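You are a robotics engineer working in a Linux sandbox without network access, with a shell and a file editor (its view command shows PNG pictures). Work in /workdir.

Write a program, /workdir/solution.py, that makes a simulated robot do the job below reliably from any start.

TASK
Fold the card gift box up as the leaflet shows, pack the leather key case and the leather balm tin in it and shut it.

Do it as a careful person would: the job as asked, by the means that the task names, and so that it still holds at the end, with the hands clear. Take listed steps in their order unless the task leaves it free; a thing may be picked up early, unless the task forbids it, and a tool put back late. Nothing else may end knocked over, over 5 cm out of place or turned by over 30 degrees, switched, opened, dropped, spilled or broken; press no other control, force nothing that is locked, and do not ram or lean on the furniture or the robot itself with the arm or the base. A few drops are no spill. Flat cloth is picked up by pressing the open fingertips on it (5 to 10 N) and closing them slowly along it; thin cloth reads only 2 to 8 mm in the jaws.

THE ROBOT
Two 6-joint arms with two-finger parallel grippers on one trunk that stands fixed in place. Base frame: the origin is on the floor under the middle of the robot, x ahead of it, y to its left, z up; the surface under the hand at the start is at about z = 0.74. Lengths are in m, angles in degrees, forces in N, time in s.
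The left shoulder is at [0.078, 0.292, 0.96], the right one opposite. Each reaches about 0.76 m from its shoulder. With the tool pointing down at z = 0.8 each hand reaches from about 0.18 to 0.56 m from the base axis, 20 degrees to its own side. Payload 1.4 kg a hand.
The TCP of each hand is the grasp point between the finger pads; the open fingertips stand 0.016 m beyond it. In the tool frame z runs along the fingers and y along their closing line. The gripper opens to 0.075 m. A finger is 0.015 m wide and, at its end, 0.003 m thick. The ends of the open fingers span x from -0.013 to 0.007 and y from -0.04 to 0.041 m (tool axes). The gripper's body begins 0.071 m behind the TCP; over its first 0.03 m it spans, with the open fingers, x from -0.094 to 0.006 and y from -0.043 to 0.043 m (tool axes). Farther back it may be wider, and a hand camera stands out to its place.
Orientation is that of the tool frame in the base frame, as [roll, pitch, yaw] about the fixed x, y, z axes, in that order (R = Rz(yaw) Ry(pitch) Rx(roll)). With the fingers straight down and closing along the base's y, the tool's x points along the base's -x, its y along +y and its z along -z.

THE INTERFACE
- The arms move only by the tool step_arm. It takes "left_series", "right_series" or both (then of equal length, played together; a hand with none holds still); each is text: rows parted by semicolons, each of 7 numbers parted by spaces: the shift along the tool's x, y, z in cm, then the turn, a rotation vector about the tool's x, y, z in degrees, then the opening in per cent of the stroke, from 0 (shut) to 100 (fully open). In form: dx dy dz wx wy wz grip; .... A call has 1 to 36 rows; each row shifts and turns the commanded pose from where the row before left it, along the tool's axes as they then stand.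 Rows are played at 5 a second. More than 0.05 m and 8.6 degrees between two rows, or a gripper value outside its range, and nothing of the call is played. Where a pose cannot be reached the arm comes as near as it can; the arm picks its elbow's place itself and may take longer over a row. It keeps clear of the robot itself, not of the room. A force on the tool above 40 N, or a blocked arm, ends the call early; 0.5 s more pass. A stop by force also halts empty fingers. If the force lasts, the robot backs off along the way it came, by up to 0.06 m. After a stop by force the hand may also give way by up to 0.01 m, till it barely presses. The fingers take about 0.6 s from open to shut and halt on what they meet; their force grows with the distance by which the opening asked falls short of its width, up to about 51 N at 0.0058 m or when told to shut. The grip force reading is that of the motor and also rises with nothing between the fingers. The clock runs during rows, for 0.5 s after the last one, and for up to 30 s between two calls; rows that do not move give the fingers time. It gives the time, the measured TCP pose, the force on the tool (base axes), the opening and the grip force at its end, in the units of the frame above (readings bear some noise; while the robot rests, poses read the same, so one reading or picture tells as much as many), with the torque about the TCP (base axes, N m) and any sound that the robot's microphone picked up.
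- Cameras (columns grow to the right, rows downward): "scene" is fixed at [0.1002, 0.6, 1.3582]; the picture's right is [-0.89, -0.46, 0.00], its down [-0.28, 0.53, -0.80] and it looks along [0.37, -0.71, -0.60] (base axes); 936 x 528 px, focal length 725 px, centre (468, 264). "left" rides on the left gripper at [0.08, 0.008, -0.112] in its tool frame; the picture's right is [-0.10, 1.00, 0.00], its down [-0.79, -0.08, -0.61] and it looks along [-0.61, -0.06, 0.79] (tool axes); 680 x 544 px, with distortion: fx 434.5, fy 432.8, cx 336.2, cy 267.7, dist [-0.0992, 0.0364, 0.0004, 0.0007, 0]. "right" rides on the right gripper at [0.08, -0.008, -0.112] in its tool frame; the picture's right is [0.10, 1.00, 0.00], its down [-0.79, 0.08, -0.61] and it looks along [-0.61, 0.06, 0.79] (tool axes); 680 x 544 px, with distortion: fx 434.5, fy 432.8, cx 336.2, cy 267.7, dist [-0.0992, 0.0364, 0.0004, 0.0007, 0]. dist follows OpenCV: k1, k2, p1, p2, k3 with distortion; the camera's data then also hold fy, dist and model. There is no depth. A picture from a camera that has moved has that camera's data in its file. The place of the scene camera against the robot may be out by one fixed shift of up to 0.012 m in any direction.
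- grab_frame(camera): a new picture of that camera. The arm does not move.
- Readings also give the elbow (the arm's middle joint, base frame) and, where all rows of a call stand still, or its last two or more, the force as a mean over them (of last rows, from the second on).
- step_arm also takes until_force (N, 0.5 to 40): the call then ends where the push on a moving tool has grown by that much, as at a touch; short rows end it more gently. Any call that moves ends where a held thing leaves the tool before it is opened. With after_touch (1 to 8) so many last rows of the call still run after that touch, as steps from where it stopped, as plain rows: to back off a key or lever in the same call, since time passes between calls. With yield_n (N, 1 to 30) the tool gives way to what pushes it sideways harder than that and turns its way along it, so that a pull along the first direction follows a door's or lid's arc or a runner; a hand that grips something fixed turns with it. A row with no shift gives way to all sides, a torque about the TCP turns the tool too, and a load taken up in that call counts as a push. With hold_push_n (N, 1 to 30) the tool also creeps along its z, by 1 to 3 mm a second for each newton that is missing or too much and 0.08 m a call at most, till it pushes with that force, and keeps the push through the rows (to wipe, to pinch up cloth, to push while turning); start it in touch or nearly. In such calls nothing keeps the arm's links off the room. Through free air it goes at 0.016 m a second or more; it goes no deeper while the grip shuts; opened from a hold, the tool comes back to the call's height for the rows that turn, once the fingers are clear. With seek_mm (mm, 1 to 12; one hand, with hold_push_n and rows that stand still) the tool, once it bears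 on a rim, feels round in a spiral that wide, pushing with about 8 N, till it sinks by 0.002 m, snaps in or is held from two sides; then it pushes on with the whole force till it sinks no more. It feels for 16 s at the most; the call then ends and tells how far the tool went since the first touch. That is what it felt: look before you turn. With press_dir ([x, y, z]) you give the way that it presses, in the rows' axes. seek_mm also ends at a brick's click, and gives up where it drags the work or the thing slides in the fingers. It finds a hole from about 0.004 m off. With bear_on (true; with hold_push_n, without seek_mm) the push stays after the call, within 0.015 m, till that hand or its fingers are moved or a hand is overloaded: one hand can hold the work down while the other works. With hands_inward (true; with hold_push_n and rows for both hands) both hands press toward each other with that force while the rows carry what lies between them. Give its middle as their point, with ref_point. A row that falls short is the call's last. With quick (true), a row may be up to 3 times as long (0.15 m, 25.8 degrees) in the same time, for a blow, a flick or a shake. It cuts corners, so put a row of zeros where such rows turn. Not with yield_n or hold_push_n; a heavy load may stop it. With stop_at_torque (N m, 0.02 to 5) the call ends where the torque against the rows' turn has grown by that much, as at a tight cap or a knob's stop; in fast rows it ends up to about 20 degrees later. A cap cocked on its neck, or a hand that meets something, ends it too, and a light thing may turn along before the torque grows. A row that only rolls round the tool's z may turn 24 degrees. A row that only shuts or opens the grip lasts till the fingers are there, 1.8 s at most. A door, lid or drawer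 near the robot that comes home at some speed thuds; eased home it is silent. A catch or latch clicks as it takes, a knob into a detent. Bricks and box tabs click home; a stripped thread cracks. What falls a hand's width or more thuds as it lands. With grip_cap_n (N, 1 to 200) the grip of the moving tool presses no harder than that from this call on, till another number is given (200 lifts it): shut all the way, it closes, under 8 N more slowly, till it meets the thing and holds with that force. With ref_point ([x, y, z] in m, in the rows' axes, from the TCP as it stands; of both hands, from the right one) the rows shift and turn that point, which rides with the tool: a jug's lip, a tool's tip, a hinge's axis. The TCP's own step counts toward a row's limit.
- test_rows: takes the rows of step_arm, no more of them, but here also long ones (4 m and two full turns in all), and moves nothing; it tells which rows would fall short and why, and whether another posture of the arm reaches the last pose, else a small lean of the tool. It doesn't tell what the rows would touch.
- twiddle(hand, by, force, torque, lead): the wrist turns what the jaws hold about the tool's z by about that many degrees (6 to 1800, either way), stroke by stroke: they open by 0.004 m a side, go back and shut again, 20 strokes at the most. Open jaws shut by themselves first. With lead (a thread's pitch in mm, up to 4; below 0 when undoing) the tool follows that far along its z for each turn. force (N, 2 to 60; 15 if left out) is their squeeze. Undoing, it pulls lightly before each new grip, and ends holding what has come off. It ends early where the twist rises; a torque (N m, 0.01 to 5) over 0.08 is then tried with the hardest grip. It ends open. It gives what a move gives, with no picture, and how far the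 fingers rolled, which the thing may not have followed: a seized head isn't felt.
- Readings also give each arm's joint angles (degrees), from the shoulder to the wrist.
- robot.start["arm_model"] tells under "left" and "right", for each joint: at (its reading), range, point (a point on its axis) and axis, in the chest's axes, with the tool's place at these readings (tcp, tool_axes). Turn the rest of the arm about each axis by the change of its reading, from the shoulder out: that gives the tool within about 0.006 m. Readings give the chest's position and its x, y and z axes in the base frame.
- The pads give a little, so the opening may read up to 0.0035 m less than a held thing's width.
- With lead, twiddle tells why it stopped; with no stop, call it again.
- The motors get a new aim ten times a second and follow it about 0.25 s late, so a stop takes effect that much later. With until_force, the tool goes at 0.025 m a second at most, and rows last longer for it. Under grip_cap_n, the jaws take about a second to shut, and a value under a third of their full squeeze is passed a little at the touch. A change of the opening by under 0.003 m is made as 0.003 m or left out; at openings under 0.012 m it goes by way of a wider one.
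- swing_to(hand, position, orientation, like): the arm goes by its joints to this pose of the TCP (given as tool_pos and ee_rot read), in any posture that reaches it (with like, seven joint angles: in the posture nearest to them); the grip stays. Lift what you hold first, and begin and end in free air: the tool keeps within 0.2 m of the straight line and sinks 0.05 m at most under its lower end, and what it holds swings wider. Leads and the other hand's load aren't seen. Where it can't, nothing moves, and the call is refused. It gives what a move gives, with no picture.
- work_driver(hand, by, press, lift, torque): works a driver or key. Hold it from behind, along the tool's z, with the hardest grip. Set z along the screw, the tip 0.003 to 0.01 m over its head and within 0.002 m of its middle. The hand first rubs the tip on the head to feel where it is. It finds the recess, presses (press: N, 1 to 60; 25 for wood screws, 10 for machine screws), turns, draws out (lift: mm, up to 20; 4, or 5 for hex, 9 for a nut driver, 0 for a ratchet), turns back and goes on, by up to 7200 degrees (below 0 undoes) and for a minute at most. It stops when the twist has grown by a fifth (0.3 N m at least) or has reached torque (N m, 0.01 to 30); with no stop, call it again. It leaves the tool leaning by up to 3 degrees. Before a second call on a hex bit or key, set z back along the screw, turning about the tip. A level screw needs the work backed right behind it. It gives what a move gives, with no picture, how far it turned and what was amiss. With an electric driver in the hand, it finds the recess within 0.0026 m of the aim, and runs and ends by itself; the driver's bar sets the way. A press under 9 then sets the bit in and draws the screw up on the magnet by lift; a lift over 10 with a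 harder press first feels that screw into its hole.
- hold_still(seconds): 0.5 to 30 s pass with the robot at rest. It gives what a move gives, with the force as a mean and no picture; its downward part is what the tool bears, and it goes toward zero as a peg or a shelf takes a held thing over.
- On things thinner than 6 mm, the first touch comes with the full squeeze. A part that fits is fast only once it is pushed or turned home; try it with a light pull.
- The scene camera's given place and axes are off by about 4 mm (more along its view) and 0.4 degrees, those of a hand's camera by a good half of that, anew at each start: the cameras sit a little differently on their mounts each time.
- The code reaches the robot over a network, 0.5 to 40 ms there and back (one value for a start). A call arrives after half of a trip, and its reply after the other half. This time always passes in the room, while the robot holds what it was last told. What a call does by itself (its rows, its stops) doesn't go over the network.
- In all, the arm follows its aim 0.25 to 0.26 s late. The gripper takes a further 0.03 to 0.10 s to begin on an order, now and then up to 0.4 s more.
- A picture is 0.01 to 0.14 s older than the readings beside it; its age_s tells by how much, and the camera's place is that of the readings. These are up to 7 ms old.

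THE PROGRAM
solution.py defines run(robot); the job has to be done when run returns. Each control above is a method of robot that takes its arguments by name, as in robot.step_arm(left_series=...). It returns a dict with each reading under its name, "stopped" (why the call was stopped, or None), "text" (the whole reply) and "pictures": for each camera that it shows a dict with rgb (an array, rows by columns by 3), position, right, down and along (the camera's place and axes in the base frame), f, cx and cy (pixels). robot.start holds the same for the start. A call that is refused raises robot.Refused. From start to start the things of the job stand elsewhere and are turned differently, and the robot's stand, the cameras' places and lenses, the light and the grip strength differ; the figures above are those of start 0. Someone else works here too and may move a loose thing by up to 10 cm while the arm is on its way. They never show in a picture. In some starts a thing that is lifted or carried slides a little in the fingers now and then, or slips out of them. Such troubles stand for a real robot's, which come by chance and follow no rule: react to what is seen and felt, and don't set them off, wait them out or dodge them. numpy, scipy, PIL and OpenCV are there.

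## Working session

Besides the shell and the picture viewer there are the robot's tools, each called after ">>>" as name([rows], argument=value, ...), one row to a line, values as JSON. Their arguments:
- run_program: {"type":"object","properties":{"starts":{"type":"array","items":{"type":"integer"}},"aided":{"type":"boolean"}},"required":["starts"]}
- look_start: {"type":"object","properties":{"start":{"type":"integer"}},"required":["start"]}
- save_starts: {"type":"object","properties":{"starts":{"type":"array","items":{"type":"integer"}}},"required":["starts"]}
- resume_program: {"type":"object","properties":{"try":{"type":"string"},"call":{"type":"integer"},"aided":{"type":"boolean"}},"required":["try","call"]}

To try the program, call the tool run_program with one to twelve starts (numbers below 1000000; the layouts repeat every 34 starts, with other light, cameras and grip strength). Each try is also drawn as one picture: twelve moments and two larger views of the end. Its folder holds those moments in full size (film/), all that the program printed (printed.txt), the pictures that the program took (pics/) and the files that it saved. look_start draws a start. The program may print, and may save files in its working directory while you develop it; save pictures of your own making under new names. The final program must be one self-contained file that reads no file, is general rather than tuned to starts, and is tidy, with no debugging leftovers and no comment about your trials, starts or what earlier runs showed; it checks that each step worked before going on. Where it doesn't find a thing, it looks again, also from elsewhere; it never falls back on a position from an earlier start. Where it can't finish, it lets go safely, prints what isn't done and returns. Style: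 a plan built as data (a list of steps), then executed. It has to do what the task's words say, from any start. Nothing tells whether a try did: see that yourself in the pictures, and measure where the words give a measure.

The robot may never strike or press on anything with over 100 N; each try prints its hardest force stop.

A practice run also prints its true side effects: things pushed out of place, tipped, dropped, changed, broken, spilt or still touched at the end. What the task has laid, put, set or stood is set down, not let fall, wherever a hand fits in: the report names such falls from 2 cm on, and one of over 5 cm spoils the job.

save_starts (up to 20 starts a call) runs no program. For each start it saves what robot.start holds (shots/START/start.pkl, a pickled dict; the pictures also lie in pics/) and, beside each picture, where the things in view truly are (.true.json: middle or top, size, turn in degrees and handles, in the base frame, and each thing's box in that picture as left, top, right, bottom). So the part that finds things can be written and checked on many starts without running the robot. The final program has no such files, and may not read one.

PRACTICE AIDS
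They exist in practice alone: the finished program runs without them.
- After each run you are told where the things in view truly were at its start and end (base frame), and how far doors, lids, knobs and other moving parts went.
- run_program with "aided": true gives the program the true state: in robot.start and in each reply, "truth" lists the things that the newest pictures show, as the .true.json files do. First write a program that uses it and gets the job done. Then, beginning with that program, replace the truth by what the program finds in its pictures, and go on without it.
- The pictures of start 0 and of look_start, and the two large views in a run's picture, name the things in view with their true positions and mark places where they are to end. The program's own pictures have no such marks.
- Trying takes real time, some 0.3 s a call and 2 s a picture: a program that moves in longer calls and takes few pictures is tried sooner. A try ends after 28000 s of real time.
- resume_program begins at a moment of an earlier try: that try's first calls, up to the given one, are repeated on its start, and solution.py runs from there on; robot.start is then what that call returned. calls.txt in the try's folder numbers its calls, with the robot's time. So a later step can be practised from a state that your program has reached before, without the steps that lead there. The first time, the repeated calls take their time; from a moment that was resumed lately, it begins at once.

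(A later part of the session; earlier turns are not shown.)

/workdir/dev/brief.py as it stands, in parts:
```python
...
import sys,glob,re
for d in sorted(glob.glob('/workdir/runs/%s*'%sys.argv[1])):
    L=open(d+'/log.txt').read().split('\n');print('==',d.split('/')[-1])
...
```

```bash
cd /workdir; for s in 1 9 23 2; do python3 dev/brief.py 050_start$s/ "shut the box" | head -34; done
```

```text
Traceback (most recent call last):
  File "/workdir/dev/brief.py", line 4, in <module>
    L=open(d+'/log.txt').read().split('\n');print('==',d.split('/')[-1])
      ~~~~^^^^^^^^^^^^^^
NotADirectoryError: [Errno 20] Not a directory: '/workdir/runs/050_start1/calls.txt/log.txt'
Traceback (most recent call last):
  File "/workdir/dev/brief.py", line 4, in <module>
    L=open(d+'/log.txt').read().split('\n');print('==',d.split('/')[-1])
      ~~~~^^^^^^^^^^^^^^
NotADirectoryError: [Errno 20] Not a directory: '/workdir/runs/050_start9/calls.txt/log.txt'
Traceback (most recent call last):
  File "/workdir/dev/brief.py", line 4, in <module>
    L=open(d+'/log.txt').read().split('\n');print('==',d.split('/')[-1])
      ~~~~^^^^^^^^^^^^^^
NotADirectoryError: [Errno 20] Not a directory: '/workdir/runs/050_start23/calls.txt/log.txt'
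Traceback (most recent call last):
  File "/workdir/dev/brief.py", line 4, in <module>
    L=open(d+'/log.txt').read().split('\n');print('==',d.split('/')[-1])
      ~~~~^^^^^^^^^^^^^^
NotADirectoryError: [Errno 20] Not a directory: '/workdir/runs/050_start2/calls.txt/log.txt'
```

```bash
cd /workdir; python3 dev/brief.py 050 | cut -c1-420
```

```text
== 050_start0
find the blank, the leaflet and the things @0 t=0: <5 miss 0.56> <16 miss 1.12> 
put the balm tin aside @43 t=68: <0.74 [-1 3] -0 z750> <0.73 [-2 6] -0 z750> 
put the key case aside @55 t=93: <0.65 [-2 2] -0 z750> <0.65 [-2 6] -1 z750> 
fold one side up @65 t=114: s-=86 fe-=-12 be-=-12
fold the other side up @88 t=171: s-=86 s+=85 fe+=-9 be+=-9
turn the front ears in @115 t=232: s+=85 ba=0 fe+=89 s-=87 fe-=89
turn the back ears in @143 t=317: s+=86 fr=-2 be+=91 s-=87 be-=90
raise the front wall @174 t=407: s-=87 fr=40 to=1 in=1
roll the front wall over the ears @188 t=444: (left) (left) (click, click) 
    PRINT Trying to roll the front wall over the ears: the robot stopped early (stopped in row 16 (left hand): the arm was blocked; the commanded pose is now the measured one) <look215 m0.000 fr=82 to=34 in=63 err[0 -3] 0.2 true fr=90 to=80 in=99> <look215 m0.000 fr=90 to=96 in=91 err[0 -3] 0.2 true fr=90 to=80 in=99> fr=90 to=80 in=100 s+=88 fe+=90 s-=90 fe-=90
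press its tabs home @215 t=516: to=85 in=94
raise the back wall @220 t=528: ba=42
fold the near wing @238 t=576: <look240 m0.019 w+=-4 err[0 -2] -0.6 true w+=0> <look250 m0.021 w+=-5 err[0 -3] -0.8 true w+=0> <look264 m0.019 w+=3 err[1 -4] -0.6 true w+=16> <look278 m0.039 w+=3 err[0 -7] -0.4 true w+=22> <look278 m0.038 s+=91 s-=91 ba=41 w+=4 err[0 -6] -0.2 true s+=89 s-=89 ba=40 w+=22> 
    PRINT Trying to fold the near wing: the edge of the wing+ does not lift <look283 m0.096 w+=69 err[64 -30] -29.3 true w+=22> <look283 m0.000 w+=48 err[2 -7] 0.2 true w+=22> <look286 m0.024 w+=8 err[-1 -5] -0.2 true w+=22> <look300 m0.020 w+=13 err[-1 -7] 0.1 true w+=28> <look308 m0.027 w+=85 err[0 -8] -0.3 true w+=82> <look308 m0.027 s+=91 s-=91 ba=39 w+=85 err[0 -5] 0.1 true s+=89 s-=89 ba=39 w+=82> w+=82 ba=40 b
fold the far wing @308 t=732: <look324 m0.237 w-=11 err[1 -2] 0.5 true w-=18> <look324 m0.116 s+=85 s-=83 ba=2 w+=101 w-=5 err[0 -3] 0.4 true s+=89 s-=89 ba=39 w+=82 w-=18> <look326 m0.146 w-=-0 err[-6 57] 1.0 true w-=18> <look326 m0.008 w-=19 err[2 -5] -1.2 true w-=18> <look328 m0.219 w-=14 err[2 -2] 0.3 true w-=18> <look328 m0.088 s+=102 s-=87 ba=8 w+=108 w-=4 err[-13 17] 6.2 true s+=89 s-=89 ba=39 w+=82 w-=18> w-=
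fold the flap @336 t=813: fl=60
stand the box on its base @361 t=876: in=96 to=83
pack the key case @368 t=897: <0.66 [-2 6] -1 z750> <0.69 [1 1] 1 z753> 
pack the balm tin @382 t=924: <0.71 [0 6] -0 z750> <0.45 [1 2] 0 z753> 
shut the box @396 t=950: <look398 m0.000 ba=35 li=2 err[2 -1] 1.8 true ba=39 li=-0> 
    PRINT Trying to shut the box: the lid does not swing over <look413 m0.077 ba=43 li=25 err[0 -4] 1.1 true ba=48 li=21> <look413 m0.090 ba=7 li=42 err[5 2] 8.6 true ba=48 li=21> <look413 m0.077 s+=82 s-=92 ba=42 w+=79 w-=93 fl=65 li=25 err[0 -4] 0.9 true s+=89 s-=89 ba=48 w+=78 w-=94 fl=61 li=21> <look415 m0.073 ba=42 li=26 err[2 -3] 1.2 true ba=48 li=21> <look415 m0.073 s+=84 s-=92 ba=43 w+=79 w-=94 fl=65 li=24 er
    PRINT Trying to shut the box: the lid does not swing over <look430 m0.178 ba=45 li=24 err[-1 -4] 0.9 true ba=48 li=21> <look430 m0.189 ba=7 li=54 err[5 1] 10.0 true ba=48 li=21> <look430 m0.178 s+=88 s-=92 ba=44 w+=77 w-=96 fl=63 li=24 err[-2 -4] 0.6 true s+=89 s-=89 ba=48 w+=76 w-=94 fl=60 li=21> <look433 m0.105 ba=42 li=27 err[-2 -3] -0.6 true ba=48 li=21> <look433 m0.105 ba=-0 li=84 err[-3 -3] -0.2 true ba=48 
    PRINT Trying to shut the box: the left hand cannot reach there 
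    GAVE UP shut the box to=85 in=95 ba=48 li=21 be+=91 w+=76 be-=90
== 050_start1
find the blank, the leaflet and the things @0 t=0: <5 miss 0.79> <19 miss 1.27> 
put the balm tin aside @43 t=68: <0.75 [0 2] 0 z750> <0.76 [-3 5] 0 z750> 
put the key case aside @53 t=91: <0.68 [-2 5] 0 z750> <0.67 [-6 5] -1 z750> 
fold one side up @62 t=110: s-=86 fe-=-12 be-=-12
fold the other side up @90 t=177: <look119 m0.000 s+=99 err[1 0] 0.4 true s+=86> s+=86 fe+=-10 be+=-10
turn the front ears in @119 t=242: s+=86 ba=0 li=0 fe+=89 s-=87 fe-=84
turn the back ears in @148 t=326: s+=86 fr=-0 be+=91 s-=87 be-=90
raise the front wall @175 t=411: s-=89 fr=39 to=1 in=1 fe-=85
roll the front wall over the ears @190 t=450: (click, click) <look207 m0.000 fr=80 err[0 -3] 0.2 true fr=90> fr=89 to=80 in=98 s-=90 fe-=90 s+=90
press its tabs home @207 t=502: to=84 in=95
raise the back wall @212 t=513: ba=41
fold the near wing @230 t=562: w+=94 be+=90 be-=88
fold the far wing @255 t=620: ba=39 w-=87
fold the flap @293 t=702: fl=60
stand the box on its base @319 t=762: in=97 to=83
pack the key case @326 t=778: <0.69 [-4 5] -1 z750> <0.76 [-1 3] 1 z753> 
pack the balm tin @342 t=808: <0.70 [-3 5] 0 z750> <0.50 [0 2] -0 z753> 
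shut the box @358 t=836: 
    PRINT Trying to shut the box: the flap does not go in <look382 m0.036 ba=63 li=21 err[-1 -2] 0.4 true ba=52 li=54> <look382 m0.100 ba=-0 li=70 err[-1 -2] 0.9 true ba=52 li=54> <look382 m0.029 s+=86 s-=91 ba=76 w+=96 w-=82 fl=63 li=6 err[-1 -3] 0.3 true s+=89 s-=89 ba=52 w+=93 w-=87 fl=-6 li=54> <look384 m0.035 ba=65 li=23 err[0 -2] 0.5 true ba=52 li=54> <look384 m0.035 s+=86 s-=91 ba=63 w+=91 w-=98 fl=50 li=26 er
    PRINT Trying to shut the box: the lid does not swing over <look398 m0.003 ba=71 li=12 err[0 -3] 0.4 true ba=52 li=54> <look398 m0.056 ba=-0 li=71 err[-17 -3] 0.2 true ba=52 li=54> <look400 m0.002 ba=78 li=7 err[0 -2] 0.2 true ba=52 li=54> 
    PRINT Trying to shut the box: the lid does not swing over 
    GAVE UP shut the box ba=52 li=54 fl=-6 in=93 fe+=91 be+=90 w+=90 s+=92 to=85 w-=87
== 050_start10
find the blank, the leaflet and the things @0 t=0: <6 miss 1.30> <22 miss 1.43> 
put the balm tin aside @43 t=68: <0.82 [-3 4] -0 z750> <0.81 [-4 5] -0 z750> 
put the key case aside @54 t=92: <0.75 [0 5] -0 z750> 
    PRINT Trying to put the key case aside: the key case is not between the fingers <0.73 [0 3] -1 z750> <0.75 [-4 5] -1 z750> 
fold one side up @71 t=126: s-=86 fe-=-10 be-=-12
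fold the other side up @101 t=194: s-=86 s+=84 fe+=-3 be+=-4
turn the front ears in @136 t=276: s+=84 ba=0 fe+=89 s-=87 fe-=84
turn the back ears in @163 t=361: s+=84 be+=91 fr=0 be-=90 s-=87
raise the front wall @190 t=447: s-=87 fr=40 to=1 in=1 fe-=85
roll the front wall over the ears @207 t=486: (left) (left) (click, click) <look228 m0.001 fr=79 err[-1 -1] -0.3 true fr=90> fr=88 to=81 in=99 s-=90 fe-=90 s+=90 fe+=90
press its tabs home @228 t=543: to=90 in=89
raise the back wall @233 t=557: fr=90 ba=41
fold the near wing @251 t=605: <look277 m0.000 w+=101 err[4 -5] -1.0 true w+=95> w+=95 ba=40 li=-2
fold the far wing @277 t=660: <look303 m0.000 w-=5 err[1 -1] 0.9 true w-=15> li=0 be-=89 w-=87 be+=89
fold the flap @325 t=758: fl=59
stand the box on its base @351 t=821: to=86 in=93
pack the key case @358 t=837: <0.79 [-4 3] -1 z750> <0.73 [1 2] 1 z753> 
pack the balm tin @370 t=864: <0.80 [-4 3] -0 z750> <0.46 [0 1] 0 z753> 
shut the box @386 t=892: 
    PRINT Trying to shut the box: the flap does not go in <look409 m0.017 ba=65 li=19 err[1 -2] 0.3 true ba=52 li=54> <look409 m0.108 ba=4 li=71 err[-11 -3] -0.1 true ba=52 li=54> <look411 m0.008 ba=69 li=19 err[2 -1] 0.1 true ba=52 li=54> 
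    PRINT Trying to shut the box: the flap does not go in <look436 m0.294 ba=101 li=34 err[114 70] 27.3 true ba=42 li=53> <look436 m0.292 s+=90 s-=75 ba=95 w+=99 w-=95 fl=62 li=45 err[115 65] 22.6 true s+=89 s-=89 ba=42 w+=86 w-=86 fl=-7 li=53> <look439 m0.002 ba=49 li=49 err[0 9] 0.2 true ba=42 li=53> <look439 m0.024 ba=47 li=94 err[-13 -44] 0.0 true ba=42 li=53> <look442 m0.154 ba=47 li=41 err[0 -4] -0.1 true ba=42
    PRINT Trying to shut the box: the flap does not go in 
    GAVE UP shut the box ba=52 li=54 fl=-7 to=94 in=85 be+=91 w+=90 w-=87 be-=90
== 050_start2
find the blank, the leaflet and the things @0 t=0: <5 miss 1.07> <20 miss 1.18> 
put the balm tin aside @44 t=72: <0.81 [-3 6] -0 z750> <0.82 [-3 7] -0 z750> 
put the key case aside @56 t=97: <0.72 [0 7] 0 z750> <0.72 [-6 7] 0 z750> 
fold one side up @67 t=120: 
    PRINT Trying to fold one side up: the robot stopped early (stopped in row 6 (right hand): the force on the tool passed its limit at 40 N (the readings are from after the stop); the commanded 
    PRINT Trying to fold one side up: the robot stopped early (stopped in row 3 (right hand): the force on the tool passed its limit at 40 N (the readings are from after the stop); the commanded s+=86 fe+=-10 be+=-10
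fold the other side up @125 t=240: s+=86 s-=86 fe-=-9 be-=-9
turn the front ears in @153 t=316: s+=86 fe+=89 s-=87 fe-=83
turn the back ears in @183 t=404: s+=86 fr=0 be+=91 s-=86 be-=88
raise the front wall @210 t=488: s-=86 fr=40 to=1 in=1 fe-=84
roll the front wall over the ears @225 t=526: (click, click) <look243 m0.000 fr=72 err[0 -3] 0.1 true fr=90> fr=90 to=80 in=98 s-=89 fe-=90 s+=89 fe+=90
press its tabs home @243 t=578: to=91 in=89
raise the back wall @248 t=590: ba=41 be-=88
fold the near wing @266 t=638: <look290 m0.000 w+=100 err[3 -7] -1.5 true w+=93> w+=93
fold the far wing @290 t=695: ba=39 w-=95 be+=89 be-=86
fold the flap @316 t=752: <look350 m0.000 fl=55 err[0 -5] 0.1 true fl=61> fl=61
stand the box on its base @350 t=827: in=91 to=88
pack the key case @359 t=854: <0.78 [-4 5] 0 z750> <0.73 [0 2] -2 z753> 
pack the balm tin @373 t=881: <0.80 [-3 7] -0 z750> <0.47 [1 1] 0 z753> 
shut the box @388 t=908: <look412 m0.024 ba=41 li=43 err[-2 -4] 0.0 true ba=42 li=44> 
    PRINT Trying to shut the box: the lid has sprung open <look417 m0.039 ba=44 li=39 err[-1 -3] 0.2 true ba=42 li=44> <look417 m0.127 ba=-0 li=63 err[0 -3] 0.5 true ba=42 li=44> <look417 m0.015 s+=86 s-=91 ba=58 w+=96 w-=83 fl=70 li=9 err[0 -4] -0.0 true s+=89 s-=89 ba=42 w+=92 w-=94 fl=32 li=44> <look419 m0.026 ba=55 li=16 err[2 -4] 0.7 true ba=42 li=44> <look419 m0.021 s+=86 s-=92 ba=44 w+=89 w-=102 fl=42 li=38 er
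    PRINT Trying to shut the box: the lid has sprung open <look444 m0.085 ba=69 li=9 err[0 -3] 0.1 true ba=44 li=50> <look444 m0.206 ba=-0 li=66 err[0 -2] 0.2 true ba=44 li=50> <look444 m0.055 s+=89 s-=92 ba=69 w+=74 w-=100 fl=38 li=11 err[0 -4] -0.0 true s+=89 s-=89 ba=44 w+=90 w-=93 fl=-6 li=50> <look446 m0.093 ba=71 li=1 err[0 -2] -0.1 true ba=44 li=50> <look446 m0.061 s+=90 s-=91 ba=65 w+=87 w-=112 fl=31 li=18 er
    PRINT Trying to shut the box: the robot stopped early (stopped in row 6 (right hand): the force on the tool passed its limit at 41 N (the readings are from after the stop); the commanded pos 
    GAVE UP shut the box ba=52 li=56 fl=-6 be-=89 be+=91 w+=90 w-=91 to=92 in=88
== 050_start20
find the blank, the leaflet and the things @0 t=0: <4 miss 0.98> <15 miss 1.35> 
put the balm tin aside @43 t=65: <0.70 [-1 3] -0 z750> <0.76 [-3 7] -0 z750> 
put the key case aside @54 t=90: <0.66 [-1 6] 1 z750> <0.66 [-5 8] 1 z750> 
fold one side up @63 t=109: s-=86 fe-=-13 be-=-13
fold the other side up @88 t=166: <look116 m0.000 s+=97 err[2 0] 0.0 true s+=86> s-=86 s+=86 fe+=-10 be+=-11
turn the front ears in @116 t=228: s+=86 ba=-0 li=0 fe+=89 s-=87 fe-=85
turn the back ears in @142 t=308: s+=86 fr=1 be+=91 s-=87 be-=87
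raise the front wall @169 t=392: s-=88 fr=40 to=1 in=1 fe-=85
roll the front wall over the ears @186 t=431: (left) (click, click) 
    PRINT Trying to roll the front wall over the ears: the robot stopped early (stopped in row 17 (left hand): the arm was blocked; the commanded pose is now the measured one) <look209 m0.000 fr=82 err[-2 -6] 0.0 true fr=90> <look211 m0.000 fr=80 to=42 in=56 err[1 -4] -0.0 true fr=90 to=80 in=99> <look211 m0.000 fr=90 to=96 in=91 err[0 -4] -0.1 true fr=90 to=80 in=99> fr=90 to=80 in=99 s-=89 fe-=90 s+=90 fe+=91
press its tabs home @211 t=500: to=83 in=96
raise the back wall @216 t=512: <look218 m0.000  err[0 -5] -0.1 true > <look233 m0.027 ba=39 err[2 -1] -0.2 true ba=41> <look233 m0.026 s+=100 s-=78 ba=37 err[2 -1] -0.3 true s+=89 s-=89 ba=41> ba=41 be-=86
fold the near wing @233 t=559: (left) <look260 m0.003 w+=98 err[3 -7] -1.0 true w+=94> w+=94 ba=40 li=-2 be+=90
fold the far wing @260 t=624: <look262 m0.031 w-=-0 err[2 -4] 0.5 true w-=0> <look262 m0.030 s+=91 s-=91 ba=36 w+=97 w-=1 err[2 -3] 0.1 true s+=89 s-=89 ba=39 w+=94 w-=0> <look276 m0.029 w-=8 err[0 -3] 0.3 true w-=16> <look276 m0.026 s+=91 s-=91 ba=38 w+=97 w-=5 err[-1 -2] 0.1 true s+=89 s-=89 ba=39 w+=94 w-=16> <look288 m0.033 w-=14 err[1 -3] 0.4 true w-=22> <look288 m0.031 s+=91 s-=91 ba=38 w+=98 w-=13 err[1 -2] -0
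    PRINT Trying to fold the far wing: the robot stopped early (stopped in row 10 (right hand): the force on the tool passed its limit at 40 N (the readings are from after the stop); the command <look299 m0.145 w-=14 err[43 -3] -16.3 true w-=40> <look299 m0.000 w-=18 err[5 -7] 0.1 true w-=40> <look302 m0.059 w-=10 err[0 -3] 0.6 true w-=40> <look302 m0.057 s+=93 s-=91 ba=39 w+=97 w-=41 err[1 -3] -0.6 true s+=89 s-=89 
    PRINT Trying to fold the far wing: the right hand cannot reach there <look320 m0.004 w-=31 err[6 0] 0.4 true w-=40> <look320 m0.008 w-=53 err[-60 215] -162.5 true w-=40> 
    PRINT Trying to fold the far wing: the left hand has missed the wall 
    GAVE UP fold the far wing li=0 w-=40 ba=38
== 050_start23
find the blank, the leaflet and the things @0 t=0: <6 miss 1.03> <22 miss 1.18> 
put the balm tin aside @43 t=66: <0.81 [1 1] 0 z750> <0.81 [0 2] 0 z750> 
put the key case aside @53 t=88: <0.71 [0 3] -0 z750> <0.71 [0 2] 1 z750> 
fold one side up @63 t=104: s+=86 fe+=-10 be+=-12
fold the other side up @95 t=184: s+=86 s-=86 fe-=-10 be-=-10
turn the front ears in @124 t=264: s+=87 ba=-0 fe+=89 s-=86 fe-=82
turn the back ears in @153 t=350: <look159 m0.001 s+=98 s-=88 err[-2 4] 0.1 true s+=87 s-=86> s+=87 be+=90 fr=-2 in=2 s-=86 be-=91
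raise the front wall @180 t=434: s-=87 fr=39 to=1 in=1 fe-=83
roll the front wall over the ears @197 t=473: (left) (left) (click, click) fr=89 to=82 in=98 s-=90 fe-=90 s+=90
press its tabs home @218 t=530: to=85 in=94
raise the back wall @223 t=542: <look241 m0.011 ba=40 err[-1 3] -0.3 true ba=41> fr=90 ba=41
fold the near wing @241 t=590: (left) w+=94
fold the far wing @268 t=649: <look292 m0.001 w-=100 err[-4 0] 1.7 true w-=91> ba=40 be-=89 w-=91 be+=88
fold the flap @292 t=705: fl=60
stand the box on its base @318 t=762: in=96
pack the key case @325 t=778: <0.71 [0 2] 1 z750> <0.70 [0 -2] -1 z753> 
pack the balm tin @340 t=806: <0.81 [0 2] 0 z750> <0.48 [0 -1] -0 z753> 
shut the box @353 t=831: 
    PRINT Trying to shut the box: the flap does not go in <look377 m0.009 ba=71 li=11 err[0 1] 0.3 true ba=52 li=53> <look377 m0.156 ba=-1 li=88 err[0 1] 0.4 true ba=52 li=53> <look379 m0.006 ba=74 li=10 err[1 2] 0.2 true ba=52 li=53> 
    PRINT Trying to shut the box: the robot stopped early (out of reach) <look398 m0.061 ba=90 li=6 err[-1 26] -0.0 true ba=51 li=53> <look398 m0.028 s+=90 s-=91 ba=87 w+=84 w-=103 fl=3 li=18 err[1 26] 0.3 true s+=89 s-=89 ba=51 w+=90 w-=86 fl=-6 li=53> <look400 m0.082 ba=77 li=10 err[1 0] 0.1 true ba=51 li=53> <look400 m0.083 s+=87 s-=91 ba=67 w+=87 w-=104 fl=40 li=24 err[1 0] 0.1 true s+=89 s-=89 ba=51 w+=90 w-=86 
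    PRINT Trying to shut the box: the lid has sprung open 
    GAVE UP shut the box in=89 to=92 ba=46 li=53 be+=88 fl=-15 fe+=91 w+=89 w-=87
== 050_start24
find the blank, the leaflet and the things @0 t=0: <6 miss 1.00> <22 miss 1.36> 
put the balm tin aside @43 t=66: <0.81 [-4 4] 0 z750> 
    PRINT Trying to put the balm tin aside: the balm tin is not between the fingers <look56 m0.035  err[-1 -2] -0.1 true > <look56 m0.035  err[-1 -2] -0.1 true > <0.75 [-5 5] 0 z750> <0.78 [-5 5] 0 z750> <0.81 [-5 6] 0 z750> 
put the key case aside @70 t=129: <0.66 [-5 6] -0 z750> <0.67 [-6 5] 1 z750> 
fold one side up @82 t=153: s-=86 fe-=-9 be-=-9
fold the other side up @125 t=245: s-=86 s+=86 fe+=-11 be+=-11
turn the front ears in @151 t=310: s+=86 fe+=89 s-=86 fe-=86
turn the back ears in @179 t=396: <look185 m0.002 s+=94 s-=89 err[-1 2] -0.2 true s+=86 s-=86> s+=86 fr=0 be+=91 s-=86 be-=89
raise the front wall @208 t=483: s-=86 fr=40 to=1 in=1 fe-=86
roll the front wall over the ears @224 t=522: (left) (click, click) 
    PRINT Trying to roll the front wall over the ears: the robot stopped early (stopped in row 15 (left hand): the arm was blocked; the commanded pose is now the measured one) <look248 m0.000 fr=81 err[2 -4] -0.0 true fr=90> <look250 m0.000 fr=81 to=37 in=68 err[1 -3] -0.3 true fr=90 to=80 in=99> <look250 m0.000 fr=89 to=97 in=90 err[0 -4] -0.3 true fr=90 to=80 in=99> fr=90 to=80 in=99 fe-=90 s+=90 s-=90
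press its tabs home @250 t=596: 
raise the back wall @255 t=608: to=82 ba=41
fold the near wing @271 t=654: <look296 m0.002 w+=101 err[5 -5] -1.0 true w+=94> w+=94 li=-2
fold the far wing @296 t=710: ba=39 li=0 w-=93 be+=89 be-=87
fold the flap @322 t=768: fl=60
stand the box on its base @347 t=827: in=100 to=80
pack the key case @354 t=842: <0.69 [-4 5] -1 z750> <0.72 [-2 3] 1 z753> 
pack the balm tin @368 t=870: <0.79 [-5 6] 0 z750> <0.50 [-1 1] -0 z753> 
shut the box @382 t=896: 
    PRINT Trying to shut the box: the flap does not go in <look406 m0.003 ba=72 li=11 err[1 -3] -0.1 true ba=52 li=54> <look406 m0.072 ba=101 li=57 err[-12 -32] 0.7 true ba=52 li=54> <look408 m0.005 ba=76 li=10 err[1 -2] -0.4 true ba=52 li=54> 
    PRINT Trying to shut the box: the lid does not swing over <look423 m0.159 ba=103 li=1 err[4 46] -9.0 true ba=51 li=53> <look423 m0.158 s+=110 s-=105 ba=101 w+=66 w-=97 fl=68 li=3 err[-8 47] -6.1 true s+=89 s-=90 ba=51 w+=88 w-=91 fl=-5 li=53> <look426 m0.009 ba=68 li=35 err[2 9] -0.4 true ba=51 li=53> <look429 m0.209 ba=67 li=23 err[5 -3] -0.1 true ba=51 li=53> <look429 m0.209 s+=92 s-=89 ba=68 w+=94 w-=104 fl=67
    PRINT Trying to shut the box: something is in the way of the left hand 
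    GAVE UP shut the box ba=51 li=53 fl=6 be-=88 to=85 in=94 be+=91 w+=89 w-=91
== 050_start26
find the blank, the leaflet and the things @0 t=0: <6 miss 1.32> <22 miss 1.34> 
put the balm tin aside @43 t=68: <0.76 [-4 3] -0 z750> <0.81 [-6 3] -0 z750> 
put the key case aside @54 t=95: <0.73 [-6 5] -1 z750> <0.73 [-8 5] 0 z750> 
fold one side up @66 t=117: s+=86 fe+=-9 be+=-9
fold the other side up @88 t=172: s+=86 s-=86 fe-=-10 be-=-10
turn the front ears in @120 t=263: s+=86 fe+=89 s-=88 fe-=84
turn the back ears in @147 t=348: s+=86 fr=1 be+=91 s-=85 be-=85
raise the front wall @176 t=436: s-=87 fr=40 to=1 in=1 fe-=84
roll the front wall over the ears @193 t=476: (click, click) <look211 m0.011 fr=80 err[0 1] -0.2 true fr=90> <look211 m0.013 fr=89 err[1 0] -0.2 true fr=90> fr=90 to=80 in=98 fe-=90 s+=89 fe+=90 s-=89
press its tabs home @211 t=528: to=82
raise the back wall @216 t=540: <look218 m0.018  err[1 -1] -0.0 true > ba=41 be-=86
fold the near wing @234 t=589: <look260 m0.001 w+=101 err[5 -6] -1.6 true w+=92> w+=92 ba=39
fold the far wing @260 t=651: (left) w-=94 be+=90
fold the flap @288 t=712: fl=60
stand the box on its base @313 t=773: to=80 in=100
pack the key case @320 t=789: <0.74 [-6 3] 0 z750> <0.74 [-3 0] 2 z753> 
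pack the balm tin @336 t=818: <0.79 [-6 3] -0 z750> <0.43 [-3 -2] 0 z753> 
shut the box @349 t=843: to=84 in=95 ba=87 li=95 fl=85 be-=89
end @370 t=888: 
    DONE fr=90 to=85 in=94 ba=88 li=95 fl=85 s+=90 fe+=90 be+=90 w+=91 s-=90 fe-=90 be-=90 w-=94
== 050_start27
find the blank, the leaflet and the things @0 t=0: <6 miss 1.62> <22 miss 1.58> 
put the balm tin aside @43 t=69: <0.80 [-6 5] -0 z750> <0.82 [-5 6] -0 z750> 
put the key case aside @54 t=100: <0.67 [-5 5] 0 z750> <0.67 [-6 7] -1 z750> 
fold one side up @64 t=119: s-=86 fe-=-10 be-=-10
fold the other side up @95 t=191: s-=86 s+=86 fe+=-9 be+=-9
turn the front ears in @124 t=254: s+=86 fe+=90 s-=86 fe-=82
turn the back ears in @153 t=338: s+=86 fr=0 be+=91 s-=88 be-=88
raise the front wall @181 t=423: s+=86 s-=87 fr=40 to=1 in=1 fe-=83
roll the front wall over the ears @203 t=484: (left) (click, click) 
    PRINT Trying to roll the front wall over the ears: the robot stopped early (stopped in row 14 (left hand): the arm was blocked; the commanded pose is now the measured one) <look227 m0.000 fr=84 err[1 -5] 0.2 true fr=90> <look229 m0.000 fr=74 to=36 in=68 err[2 -3] 0.0 true fr=90 to=80 in=99> <look229 m0.000 fr=90 to=100 in=87 err[2 -2] -0.0 true fr=90 to=80 in=99> fr=90 to=79 in=100 s-=90 fe-=90 s+=88
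press its tabs home @229 t=556: to=86 in=93
raise the back wall @231 t=565: ba=41 be-=87
fold the near wing @248 t=613: 
    PRINT Trying to fold the near wing: the robot stopped early (stopped in row 10 (right hand): the force on the tool passed its limit at 40 N (the readings are from after the stop); the comman <look272 m0.155 w+=49 err[92 -2] -35.6 true w+=38> <look272 m0.000 w+=42 err[4 -6] 0.1 true w+=38> w+=93 ba=39
fold the far wing @284 t=699: w-=96 be+=89
fold the flap @307 t=755: <look321 m0.001 fl=16 err[5 0] -0.1 true fl=16> fl=60 be-=85
stand the box on its base @331 t=810: in=96 to=84
pack the key case @338 t=828: <0.69 [-6 5] -1 z750> <0.66 [-1 2] -1 z753> 
pack the balm tin @350 t=853: <0.80 [-5 6] -0 z750> <0.51 [-1 1] 0 z753> 
shut the box @363 t=879: 
    PRINT Trying to shut the box: the flap does not go in <look387 m0.005 ba=87 li=-6 err[0 -3] 0.0 true ba=52 li=54> <look387 m0.096 ba=-1 li=77 err[-14 -3] 0.6 true ba=52 li=54> <look389 m0.009 ba=84 li=2 err[2 -3] -0.1 true ba=52 li=54> 
    PRINT Trying to shut the box: the lid does not swing over <look403 m0.002 ba=87 li=-5 err[2 -4] 0.2 true ba=52 li=54> <look405 m0.012 ba=82 li=5 err[2 -3] -0.3 true ba=52 li=54> 
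    PRINT Trying to shut the box: the robot stopped early (out of reach) 
    PRINT While letting go: the robot stopped early (out of reach) 
    GAVE UP shut the box ba=82 li=57 fl=-6 be-=88 to=87 in=94 be+=90 w+=90 w-=92 s+=90
== 050_start3
find the blank, the leaflet and the things @0 t=0: <6 miss 0.67> <22 miss 1.13> 
put the balm tin aside @43 t=67: <0.76 [-1 2] -0 z750> <0.76 [-4 4] -0 z750> 
put the key case aside @54 t=92: <0.74 [-2 3] -1 z750> <0.72 [-5 4] -3 z750> 
fold one side up @66 t=114: s-=86 fe-=-10 be-=-10
fold the other side up @92 t=171: s-=86 s+=86 fe+=-10 be+=-10
turn the front ears in @122 t=245: s+=86 fe+=89 s-=86 fe-=85
turn the back ears in @153 t=333: <look159 m0.025 s+=99 s-=89 err[0 2] -0.3 true s+=86 s-=86> <look159 m0.025 s+=99 s-=89 err[0 2] -0.3 true s+=86 s-=86> s+=86 fr=0 in=0 be+=90 s-=87 be-=88
raise the front wall @180 t=422: <look182 m0.028  err[-1 2] -0.4 true > <look182 m0.028 s+=86 s-=90 err[-1 2] -0.5 true s+=86 s-=86> s-=88 fr=40 to=1 in=1 fe-=85
roll the front wall over the ears @196 t=466: 
    PRINT Trying to roll the front wall over the ears: the inner wall is not between the fingers <look211 m0.000 fr=81 err[-1 -4] 0.0 true fr=90> <look213 m0.002 fr=81 to=32 in=64 err[1 -3] 0.0 true fr=90 to=79 in=100> <look213 m0.002 fr=90 to=96 in=91 err[-1 -3] -0.2 true fr=90 to=79 in=100> s-=89 fr=90 to=78 in=101 fe-=91 s+=89 fe+=90
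press its tabs home @213 t=519: (click, click) to=88 in=91
raise the back wall @217 t=530: <look235 m0.047 ba=41 err[1 2] -0.3 true ba=41> <look235 m0.044 s+=99 s-=90 ba=41 err[1 3] -0.3 true s+=89 s-=89 ba=41> ba=41 be-=87
fold the near wing @235 t=578: <look237 m0.071 w+=-0 err[0 -1] -0.2 true w+=0> <look237 m0.071 s+=92 s-=92 ba=41 w+=-0 err[1 -1] -0.1 true s+=89 s-=89 ba=41 w+=0> <look250 m0.041 w+=13 err[1 -2] -0.4 true w+=16> <look250 m0.039 s+=91 s-=92 ba=40 w+=17 err[1 -1] -0.3 true s+=89 s-=89 ba=40 w+=16> <look259 m0.064 w+=97 err[2 -3] -1.2 true w+=92> <look259 m0.064 s+=91 s-=92 ba=39 w+=96 err[2 -1] -0.6 true s+=89 s-=89 ba
fold the far wing @259 t=653: <look261 m0.361 w-=-2 err[2 -2] 0.3 true w-=0> <look261 m0.037 s+=107 s-=104 ba=-3 w+=96 w-=-0 err[-19 64] 6.0 true s+=89 s-=89 ba=39 w+=92 w-=0> <look271 m0.000 w-=-1 err[0 2] -1.7 true w-=0> <look284 m0.044 w-=88 err[-33 32] 14.1 true w-=16> <look284 m0.061 s+=114 s-=87 w+=94 w-=77 err[-20 22] 9.2 true s+=89 s-=89 w+=92 w-=16> 
    PRINT Trying to fold the far wing: the wing- has not come up <look293 m0.034 w-=31 err[-5 8] 0.1 true w-=16> <look293 m0.039 s+=102 s-=105 w+=92 w-=28 err[-5 8] 0.9 true s+=89 s-=89 w+=92 w-=16> <look299 m0.187 w-=31 err[-5 -1] -1.1 true w-=16> <look299 m0.132 s+=102 s-=97 w+=42 w-=22 err[-5 1] -1.6 true s+=89 s-=89 w+=92 w-=16> <look301 m0.086 w-=31 err[-4 0] -0.1 true w-=16> <look301 m0.103 s+=92 s-=92 w+=37 w-
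fold the flap @312 t=808: 
    PRINT Trying to fold the flap: the left hand has missed the wall <look319 m0.114 fl=43 err[-1 -3] 3.3 true fl=1> <look319 m0.132 s+=89 s-=93 w+=114 w-=66 fl=46 err[1 -3] 0.2 true s+=89 s-=89 w+=92 w-=96 fl=1> <look322 m0.013 fl=0 err[-3 0] -0.6 true fl=1> <look328 m0.085 fl=-2 err[10 11] 13.5 true fl=1> <look328 m0.073 s+=92 s-=81 w+=78 w-=70 fl=-0 err[10 11] 13.4 true s+=89 s-=89 w+=92 w-=96 fl=1> 
    PRINT Trying to fold the flap: the robot stopped early (out of reach) 
    PRINT While letting go: the robot stopped early (out of reach) 
    PRINT Trying to fold the flap: the robot stopped early (out of reach) 
    PRINT While letting go: the robot stopped early (out of reach) 
    GAVE UP fold the flap in=93 ba=38
== 050_start31
find the blank, the leaflet and the things @0 t=0: <5 miss 0.69> <21 miss 1.42> 
put the balm tin aside @44 t=70: <0.80 [-2 4] -0 z750> <0.82 [-4 7] -0 z750> 
put the key case aside @55 t=97: <0.60 [-4 7] 0 z750> <0.62 [-7 8] -1 z750> 
fold one side up @65 t=118: s-=86 fe-=-13 be-=-13
fold the other side up @96 t=200: <look122 m0.000 s+=100 err[2 1] 0.0 true s+=86> s-=86 s+=86 fe+=-11 be+=-11
turn the front ears in @122 t=262: <look150 m0.000 fe+=76 fe-=80 err[2 -1] -0.0 true fe+=89 fe-=82> s+=86 ba=-1 li=0 fe+=89 s-=86 fe-=82
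turn the back ears in @150 t=345: <look156 m0.003 s+=94 s-=89 err[-1 1] -0.1 true s+=86 s-=86> s+=86 fr=-2 be+=90 s-=87 be-=89
raise the front wall @180 t=432: fr=40 s-=89 to=1 in=1 fe-=83
roll the front wall over the ears @195 t=470: 
    PRINT Trying to roll the front wall over the ears: the inner wall is not between the fingers <look211 m0.000 fr=77 err[1 2] 0.0 true fr=90> <look213 m0.006 fr=79 to=-0 in=53 err[3 0] -0.5 true fr=90 to=70 in=108> <look213 m0.004 fr=90 to=100 in=87 err[1 -3] -0.5 true fr=90 to=70 in=108> s-=89 fr=89 to=70 in=109 fe-=90 s+=90
press its tabs home @213 t=523: 
    PRINT Trying to press its tabs home: the tabs have not clicked home 
    PRINT Trying to press its tabs home: the tabs have not clicked home 
    PRINT Trying to press its tabs home: the tabs have not clicked home 
    GAVE UP press its tabs home in=107
== 050_start9
find the blank, the leaflet and the things @0 t=0: <6 miss 0.98> <22 miss 1.19> 
put the balm tin aside @44 t=76: <0.79 [-2 4] 0 z750> <0.80 [-4 7] 0 z750> 
put the key case aside @53 t=98: <0.73 [-4 6] -0 z750> <0.76 [-4 7] -0 z750> 
fold one side up @65 t=118: 
    PRINT Trying to fold one side up: the side- has not come up s-=87 fe-=-14 be-=-14
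fold the other side up @102 t=206: s-=87 s+=86 fe+=-9 be+=-10
turn the front ears in @130 t=268: s+=86 ba=0 fe+=89 s-=87 fe-=83
turn the back ears in @159 t=356: s+=88 fr=-1 be+=91 be-=88
raise the front wall @188 t=442: s+=86 s-=88 fr=41 to=1 in=1 fe-=85
roll the front wall over the ears @205 t=482: (click, click) <look225 m0.000 fr=80 err[-1 -1] -0.2 true fr=90> fr=90 to=80 in=98 s-=90 fe-=90 s+=90
press its tabs home @225 t=537: to=88 in=91
raise the back wall @230 t=549: <look248 m0.019 ba=40 err[0 1] -0.0 true ba=41> ba=41 be-=88
fold the near wing @248 t=597: (left) w+=93 ba=40 be+=90
fold the far wing @284 t=675: w-=95
fold the flap @309 t=732: fl=60
stand the box on its base @335 t=792: to=85 in=95
pack the key case @342 t=808: <0.76 [-2 7] -0 z750> <0.73 [1 1] 1 z753> 
pack the balm tin @354 t=834: <0.78 [-4 5] 0 z750> <0.47 [0 1] -0 z753> 
shut the box @369 t=861: 
    PRINT Trying to shut the box: the flap does not go in 
    PRINT While letting go: the robot stopped early (stopped in row 10 (right hand): the force on the tool passed its limit at 40 N (the readings are from after the stop); the commanded pose is  <look394 m0.002 ba=73 li=-6 err[-1 -2] 0.3 true ba=48 li=45> <look394 m0.108 ba=-0 li=64 err[0 -1] 0.3 true ba=48 li=45> <look396 m0.003 ba=73 li=-5 err[0 -1] 0.3 true ba=48 li=45> <look412 m0.032 ba=3 li=94 err[-3 -3] -0.2 t
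    PRINT Trying to shut the box: the lid has sprung open <look417 m0.021 ba=52 li=31 err[-2 -2] 0.2 true ba=43 li=48> <look417 m0.115 ba=-0 li=95 err[-4 -2] 0.7 true ba=43 li=48> <look419 m0.056 ba=54 li=28 err[2 -3] 1.1 true ba=43 li=48> <look419 m0.001 s+=86 s-=93 ba=64 w+=96 w-=74 fl=41 li=10 err[2 -4] 0.6 true s+=92 s-=91 ba=43 w+=93 w-=94 fl=-12 li=48> 
    PRINT Trying to shut the box: the lid does not swing over 
    GAVE UP shut the box ba=53 li=57 fl=-12 to=93 in=86 w+=93 w-=94 be+=90 s+=92 be-=90
```

```bash
cd /workdir; sed -i "s|glob.glob('/workdir/runs/%s\*'%sys.argv\[1\])|glob.glob('/workdir/runs/%s%s'%(sys.argv[1],'' if 'start' in sys.argv[1] else '*'))|" dev/brief.py; for s in 1 9 2; do python3 dev/brief.py 050_start$s "shut the box" | awk '/PRINT/{exit} {print}' | grep -v chose; done
```

```text
== 050_start1
STEP shut the box call 358 t=836 04:21:12
 360 look L m0.000 s2582 402 22 180 ba=38 li=2 | err [0 -3] 0.4 ba=39 li=-0 m0.000 
 361 shut:9 L[4 -63 61] a[-3 -1 3] F[-1 -2 2] g0.0/40 R[13 260 115] a[-1 0 2] F[1 0 0] g0.0/42 | 402 19 179 
 365 shut:13 L[3 -67 50] a[-3 2 4] F[3 0 18] g0.0/40 R[14 176 63] a[-1 -2 0] F[-1 1 1] g0.0/43 | 402 19 179 
 366 shut:19 R[14 5 86] a[1 -5 4] F[4 4 2] g0.0/43 | 402 19 180 ba=90 li=62 
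 367 shut:26 R[13 7 84] a[1 -2 2] F[3 1 3] g0.0/43 L[1 -108 57] a[0 2 3] F[9 -5 0] g0.0/41 | 402 19 180 
 368 shut:33 L[3 -66 52] a[-3 11 7] F[3 -6 0] g0.0/41 R[14 5 82] a[1 -5 4] F[-2 2 6] g0.0/42 | 402 14 179 li=64 fl=80 
 369 shut:40 L[3 -67 52] a[-1 19 7] F[3 -9 1] g0.0/40 | 403 10 178 
 370 shut:42 R[15 4 80] a[-1 -6 -11] F[1 5 15] g0.0/43 | 403 8 179 
 371 shut:40 L[2 -66 52] a[0 29 7] F[5 -14 4] g0.0/41 | 403 8 179 
 372 shut:42 R[15 4 80] a[-1 -8 -11] F[0 6 18] g0.0/43 | 402 3 178 
 373 shut:40 L[2 -66 52] a[-1 36 7] F[4 -15 5] g0.0/41 | 402 3 178 fl=81 
 374 shut:42 R[15 4 80] a[-1 -8 -11] F[0 7 19] g0.0/43 | 402 -1 178 
 375 shut:40 L[2 -65 52] a[-2 42 7] F[5 -17 6] g0.0/40 | 402 -2 178 
 376 shut:42 R[15 4 80] a[-1 -10 -11] F[0 6 21] g0.0/43 | 402 -8 178 
== 050_start9
STEP shut the box call 369 t=861 04:20:47
 371 look L m0.000 s3218 399 21 181 ba=38 li=1 | err [1 -3] 0.7 ba=40 li=-0 m0.000 
 372 shut:9 L[3 -61 63] a[-1 -4 1] F[0 -1 2] g0.0/36 R[16 259 115] a[-2 0 1] F[-1 2 1] g0.0/38 | 401 19 180 
 376 shut:13 L[3 -67 49] a[-1 2 5] F[0 0 14] g0.0/36 R[16 175 63] a[-1 0 0] F[-1 1 0] g0.0/37 | 401 19 180 
 377 shut:19 R[17 5 86] a[-1 -5 4] F[3 5 3] g0.0/37 | 401 19 180 ba=90 li=62 
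 378 shut:26 R[18 6 86] a[0 -2 1] F[-2 0 3] g0.0/37 L[3 -106 60] a[0 -1 0] F[7 -4 0] g0.0/36 | 401 19 180 
 379 shut:33 L[4 -66 53] a[-2 12 6] F[-3 -5 0] g0.0/35 R[18 5 84] a[0 -4 3] F[1 3 6] g0.0/37 | 401 16 180 li=64 fl=77 
 380 shut:40 L[4 -66 53] a[-1 20 6] F[3 -10 2] g0.0/36 | 401 12 179 fl=79 
 381 shut:42 R[19 4 83] a[0 -7 -13] F[0 7 16] g0.0/37 | 401 11 179 
 382 shut:40 L[3 -65 53] a[-1 30 6] F[3 -14 3] g0.0/35 | 401 11 179 
 383 shut:42 R[19 4 82] a[-1 -7 -13] F[-1 7 18] g0.0/37 | 401 8 178 
 384 shut:40 L[3 -64 52] a[-1 38 7] F[5 -16 4] g0.0/36 | 401 8 178 fl=81 
 385 shut:42 R[19 5 82] a[-1 -7 -13] F[2 9 20] g0.0/37 | 401 6 178 
 386 shut:40 L[3 -63 52] a[-1 47 7] F[6 -19 5] g0.0/35 | 401 6 178 
 387 shut:42 R[19 5 81] a[-1 -9 -12] F[3 9 21] g0.0/37 | 400 1 178 
== 050_start2
STEP shut the box call 388 t=908 04:24:06
 390 look L m0.000 s3271 402 22 180 ba=38 li=-0 | err [0 -3] 0.2 ba=38 li=-0 m0.001 
 391 shut:9 L[3 -65 61] a[-3 -1 3] F[2 -1 2] g0.0/37 R[16 260 114] a[-2 0 1] F[-1 0 1] g0.0/40 | 402 19 180 
 395 shut:13 L[0 -69 51] a[0 3 3] F[1 0 17] g0.0/35 R[16 178 61] a[-2 -3 1] F[0 0 1] g0.0/40 | 402 19 180 
 396 shut:19 R[18 6 85] a[-3 -6 5] F[3 4 3] g0.0/40 | 402 19 179 ba=90 li=62 
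 397 shut:26 R[18 7 84] a[1 -2 1] F[-1 0 5] g0.0/40 L[0 -108 58] a[1 1 2] F[3 -1 0] g0.0/37 | 402 19 179 fl=59 
 398 shut:33 L[0 -70 47] a[-1 13 12] F[-3 -5 -3] g0.0/36 R[19 5 82] a[-2 -5 4] F[-2 1 7] g0.0/40 | 401 13 179 li=66 fl=69 
 399 shut:40 L[-1 -72 44] a[-1 20 15] F[1 -9 -2] g0.0/36 | 400 7 179 fl=72 
 400 shut:42 R[20 2 78] a[-1 -6 -10] F[0 5 16] g0.0/40 | 399 6 178 
 401 shut:40 L[0 -71 37] a[-2 29 22] F[2 -10 -4] g0.0/36 | 399 4 178 li=68 fl=75 
 402 shut:42 R[20 2 76] a[-1 -5 -9] F[2 7 17] g0.0/40 | 398 2 178 
 403 shut:40 L[0 -71 30] a[-2 35 29] F[3 -12 -4] g0.0/36 | 398 -1 178 li=71 fl=76 
 404 shut:42 R[20 1 73] a[-2 -6 -7] F[-1 4 17] g0.0/40 | 397 -5 178 
 405 shut:40 L[0 -71 25] a[-4 39 34] F[4 -11 -5] g0.0/37 | 396 -8 177 li=73 
 406 shut:42 R[20 4 69] a[-1 -7 -3] F[-3 3 18] g0.0/40 | 395 -11 177 ba=86 li=78 fl=70 
 407 shut:47 L[-8 -136 106] a[4 3 4] F[0 1 -1] g0.0/36 R[19 2 55] a[-2 -4 -4] F[1 3 15] g0.0/40 | 393 -15 178 ba=90 li=87 fl=18 be-=90 
 409 shut:52 R[20 2 82] a[-3 -3 -1] F[-1 -1 -2] g0.0/40 | 393 -14 178 ba=86 li=72 fl=31 
 412 look L m0.024 s3366 396 -10 178 ba=41 li=43 | err [-2 -4] 0.0 ba=42 li=44 m0.027 
```

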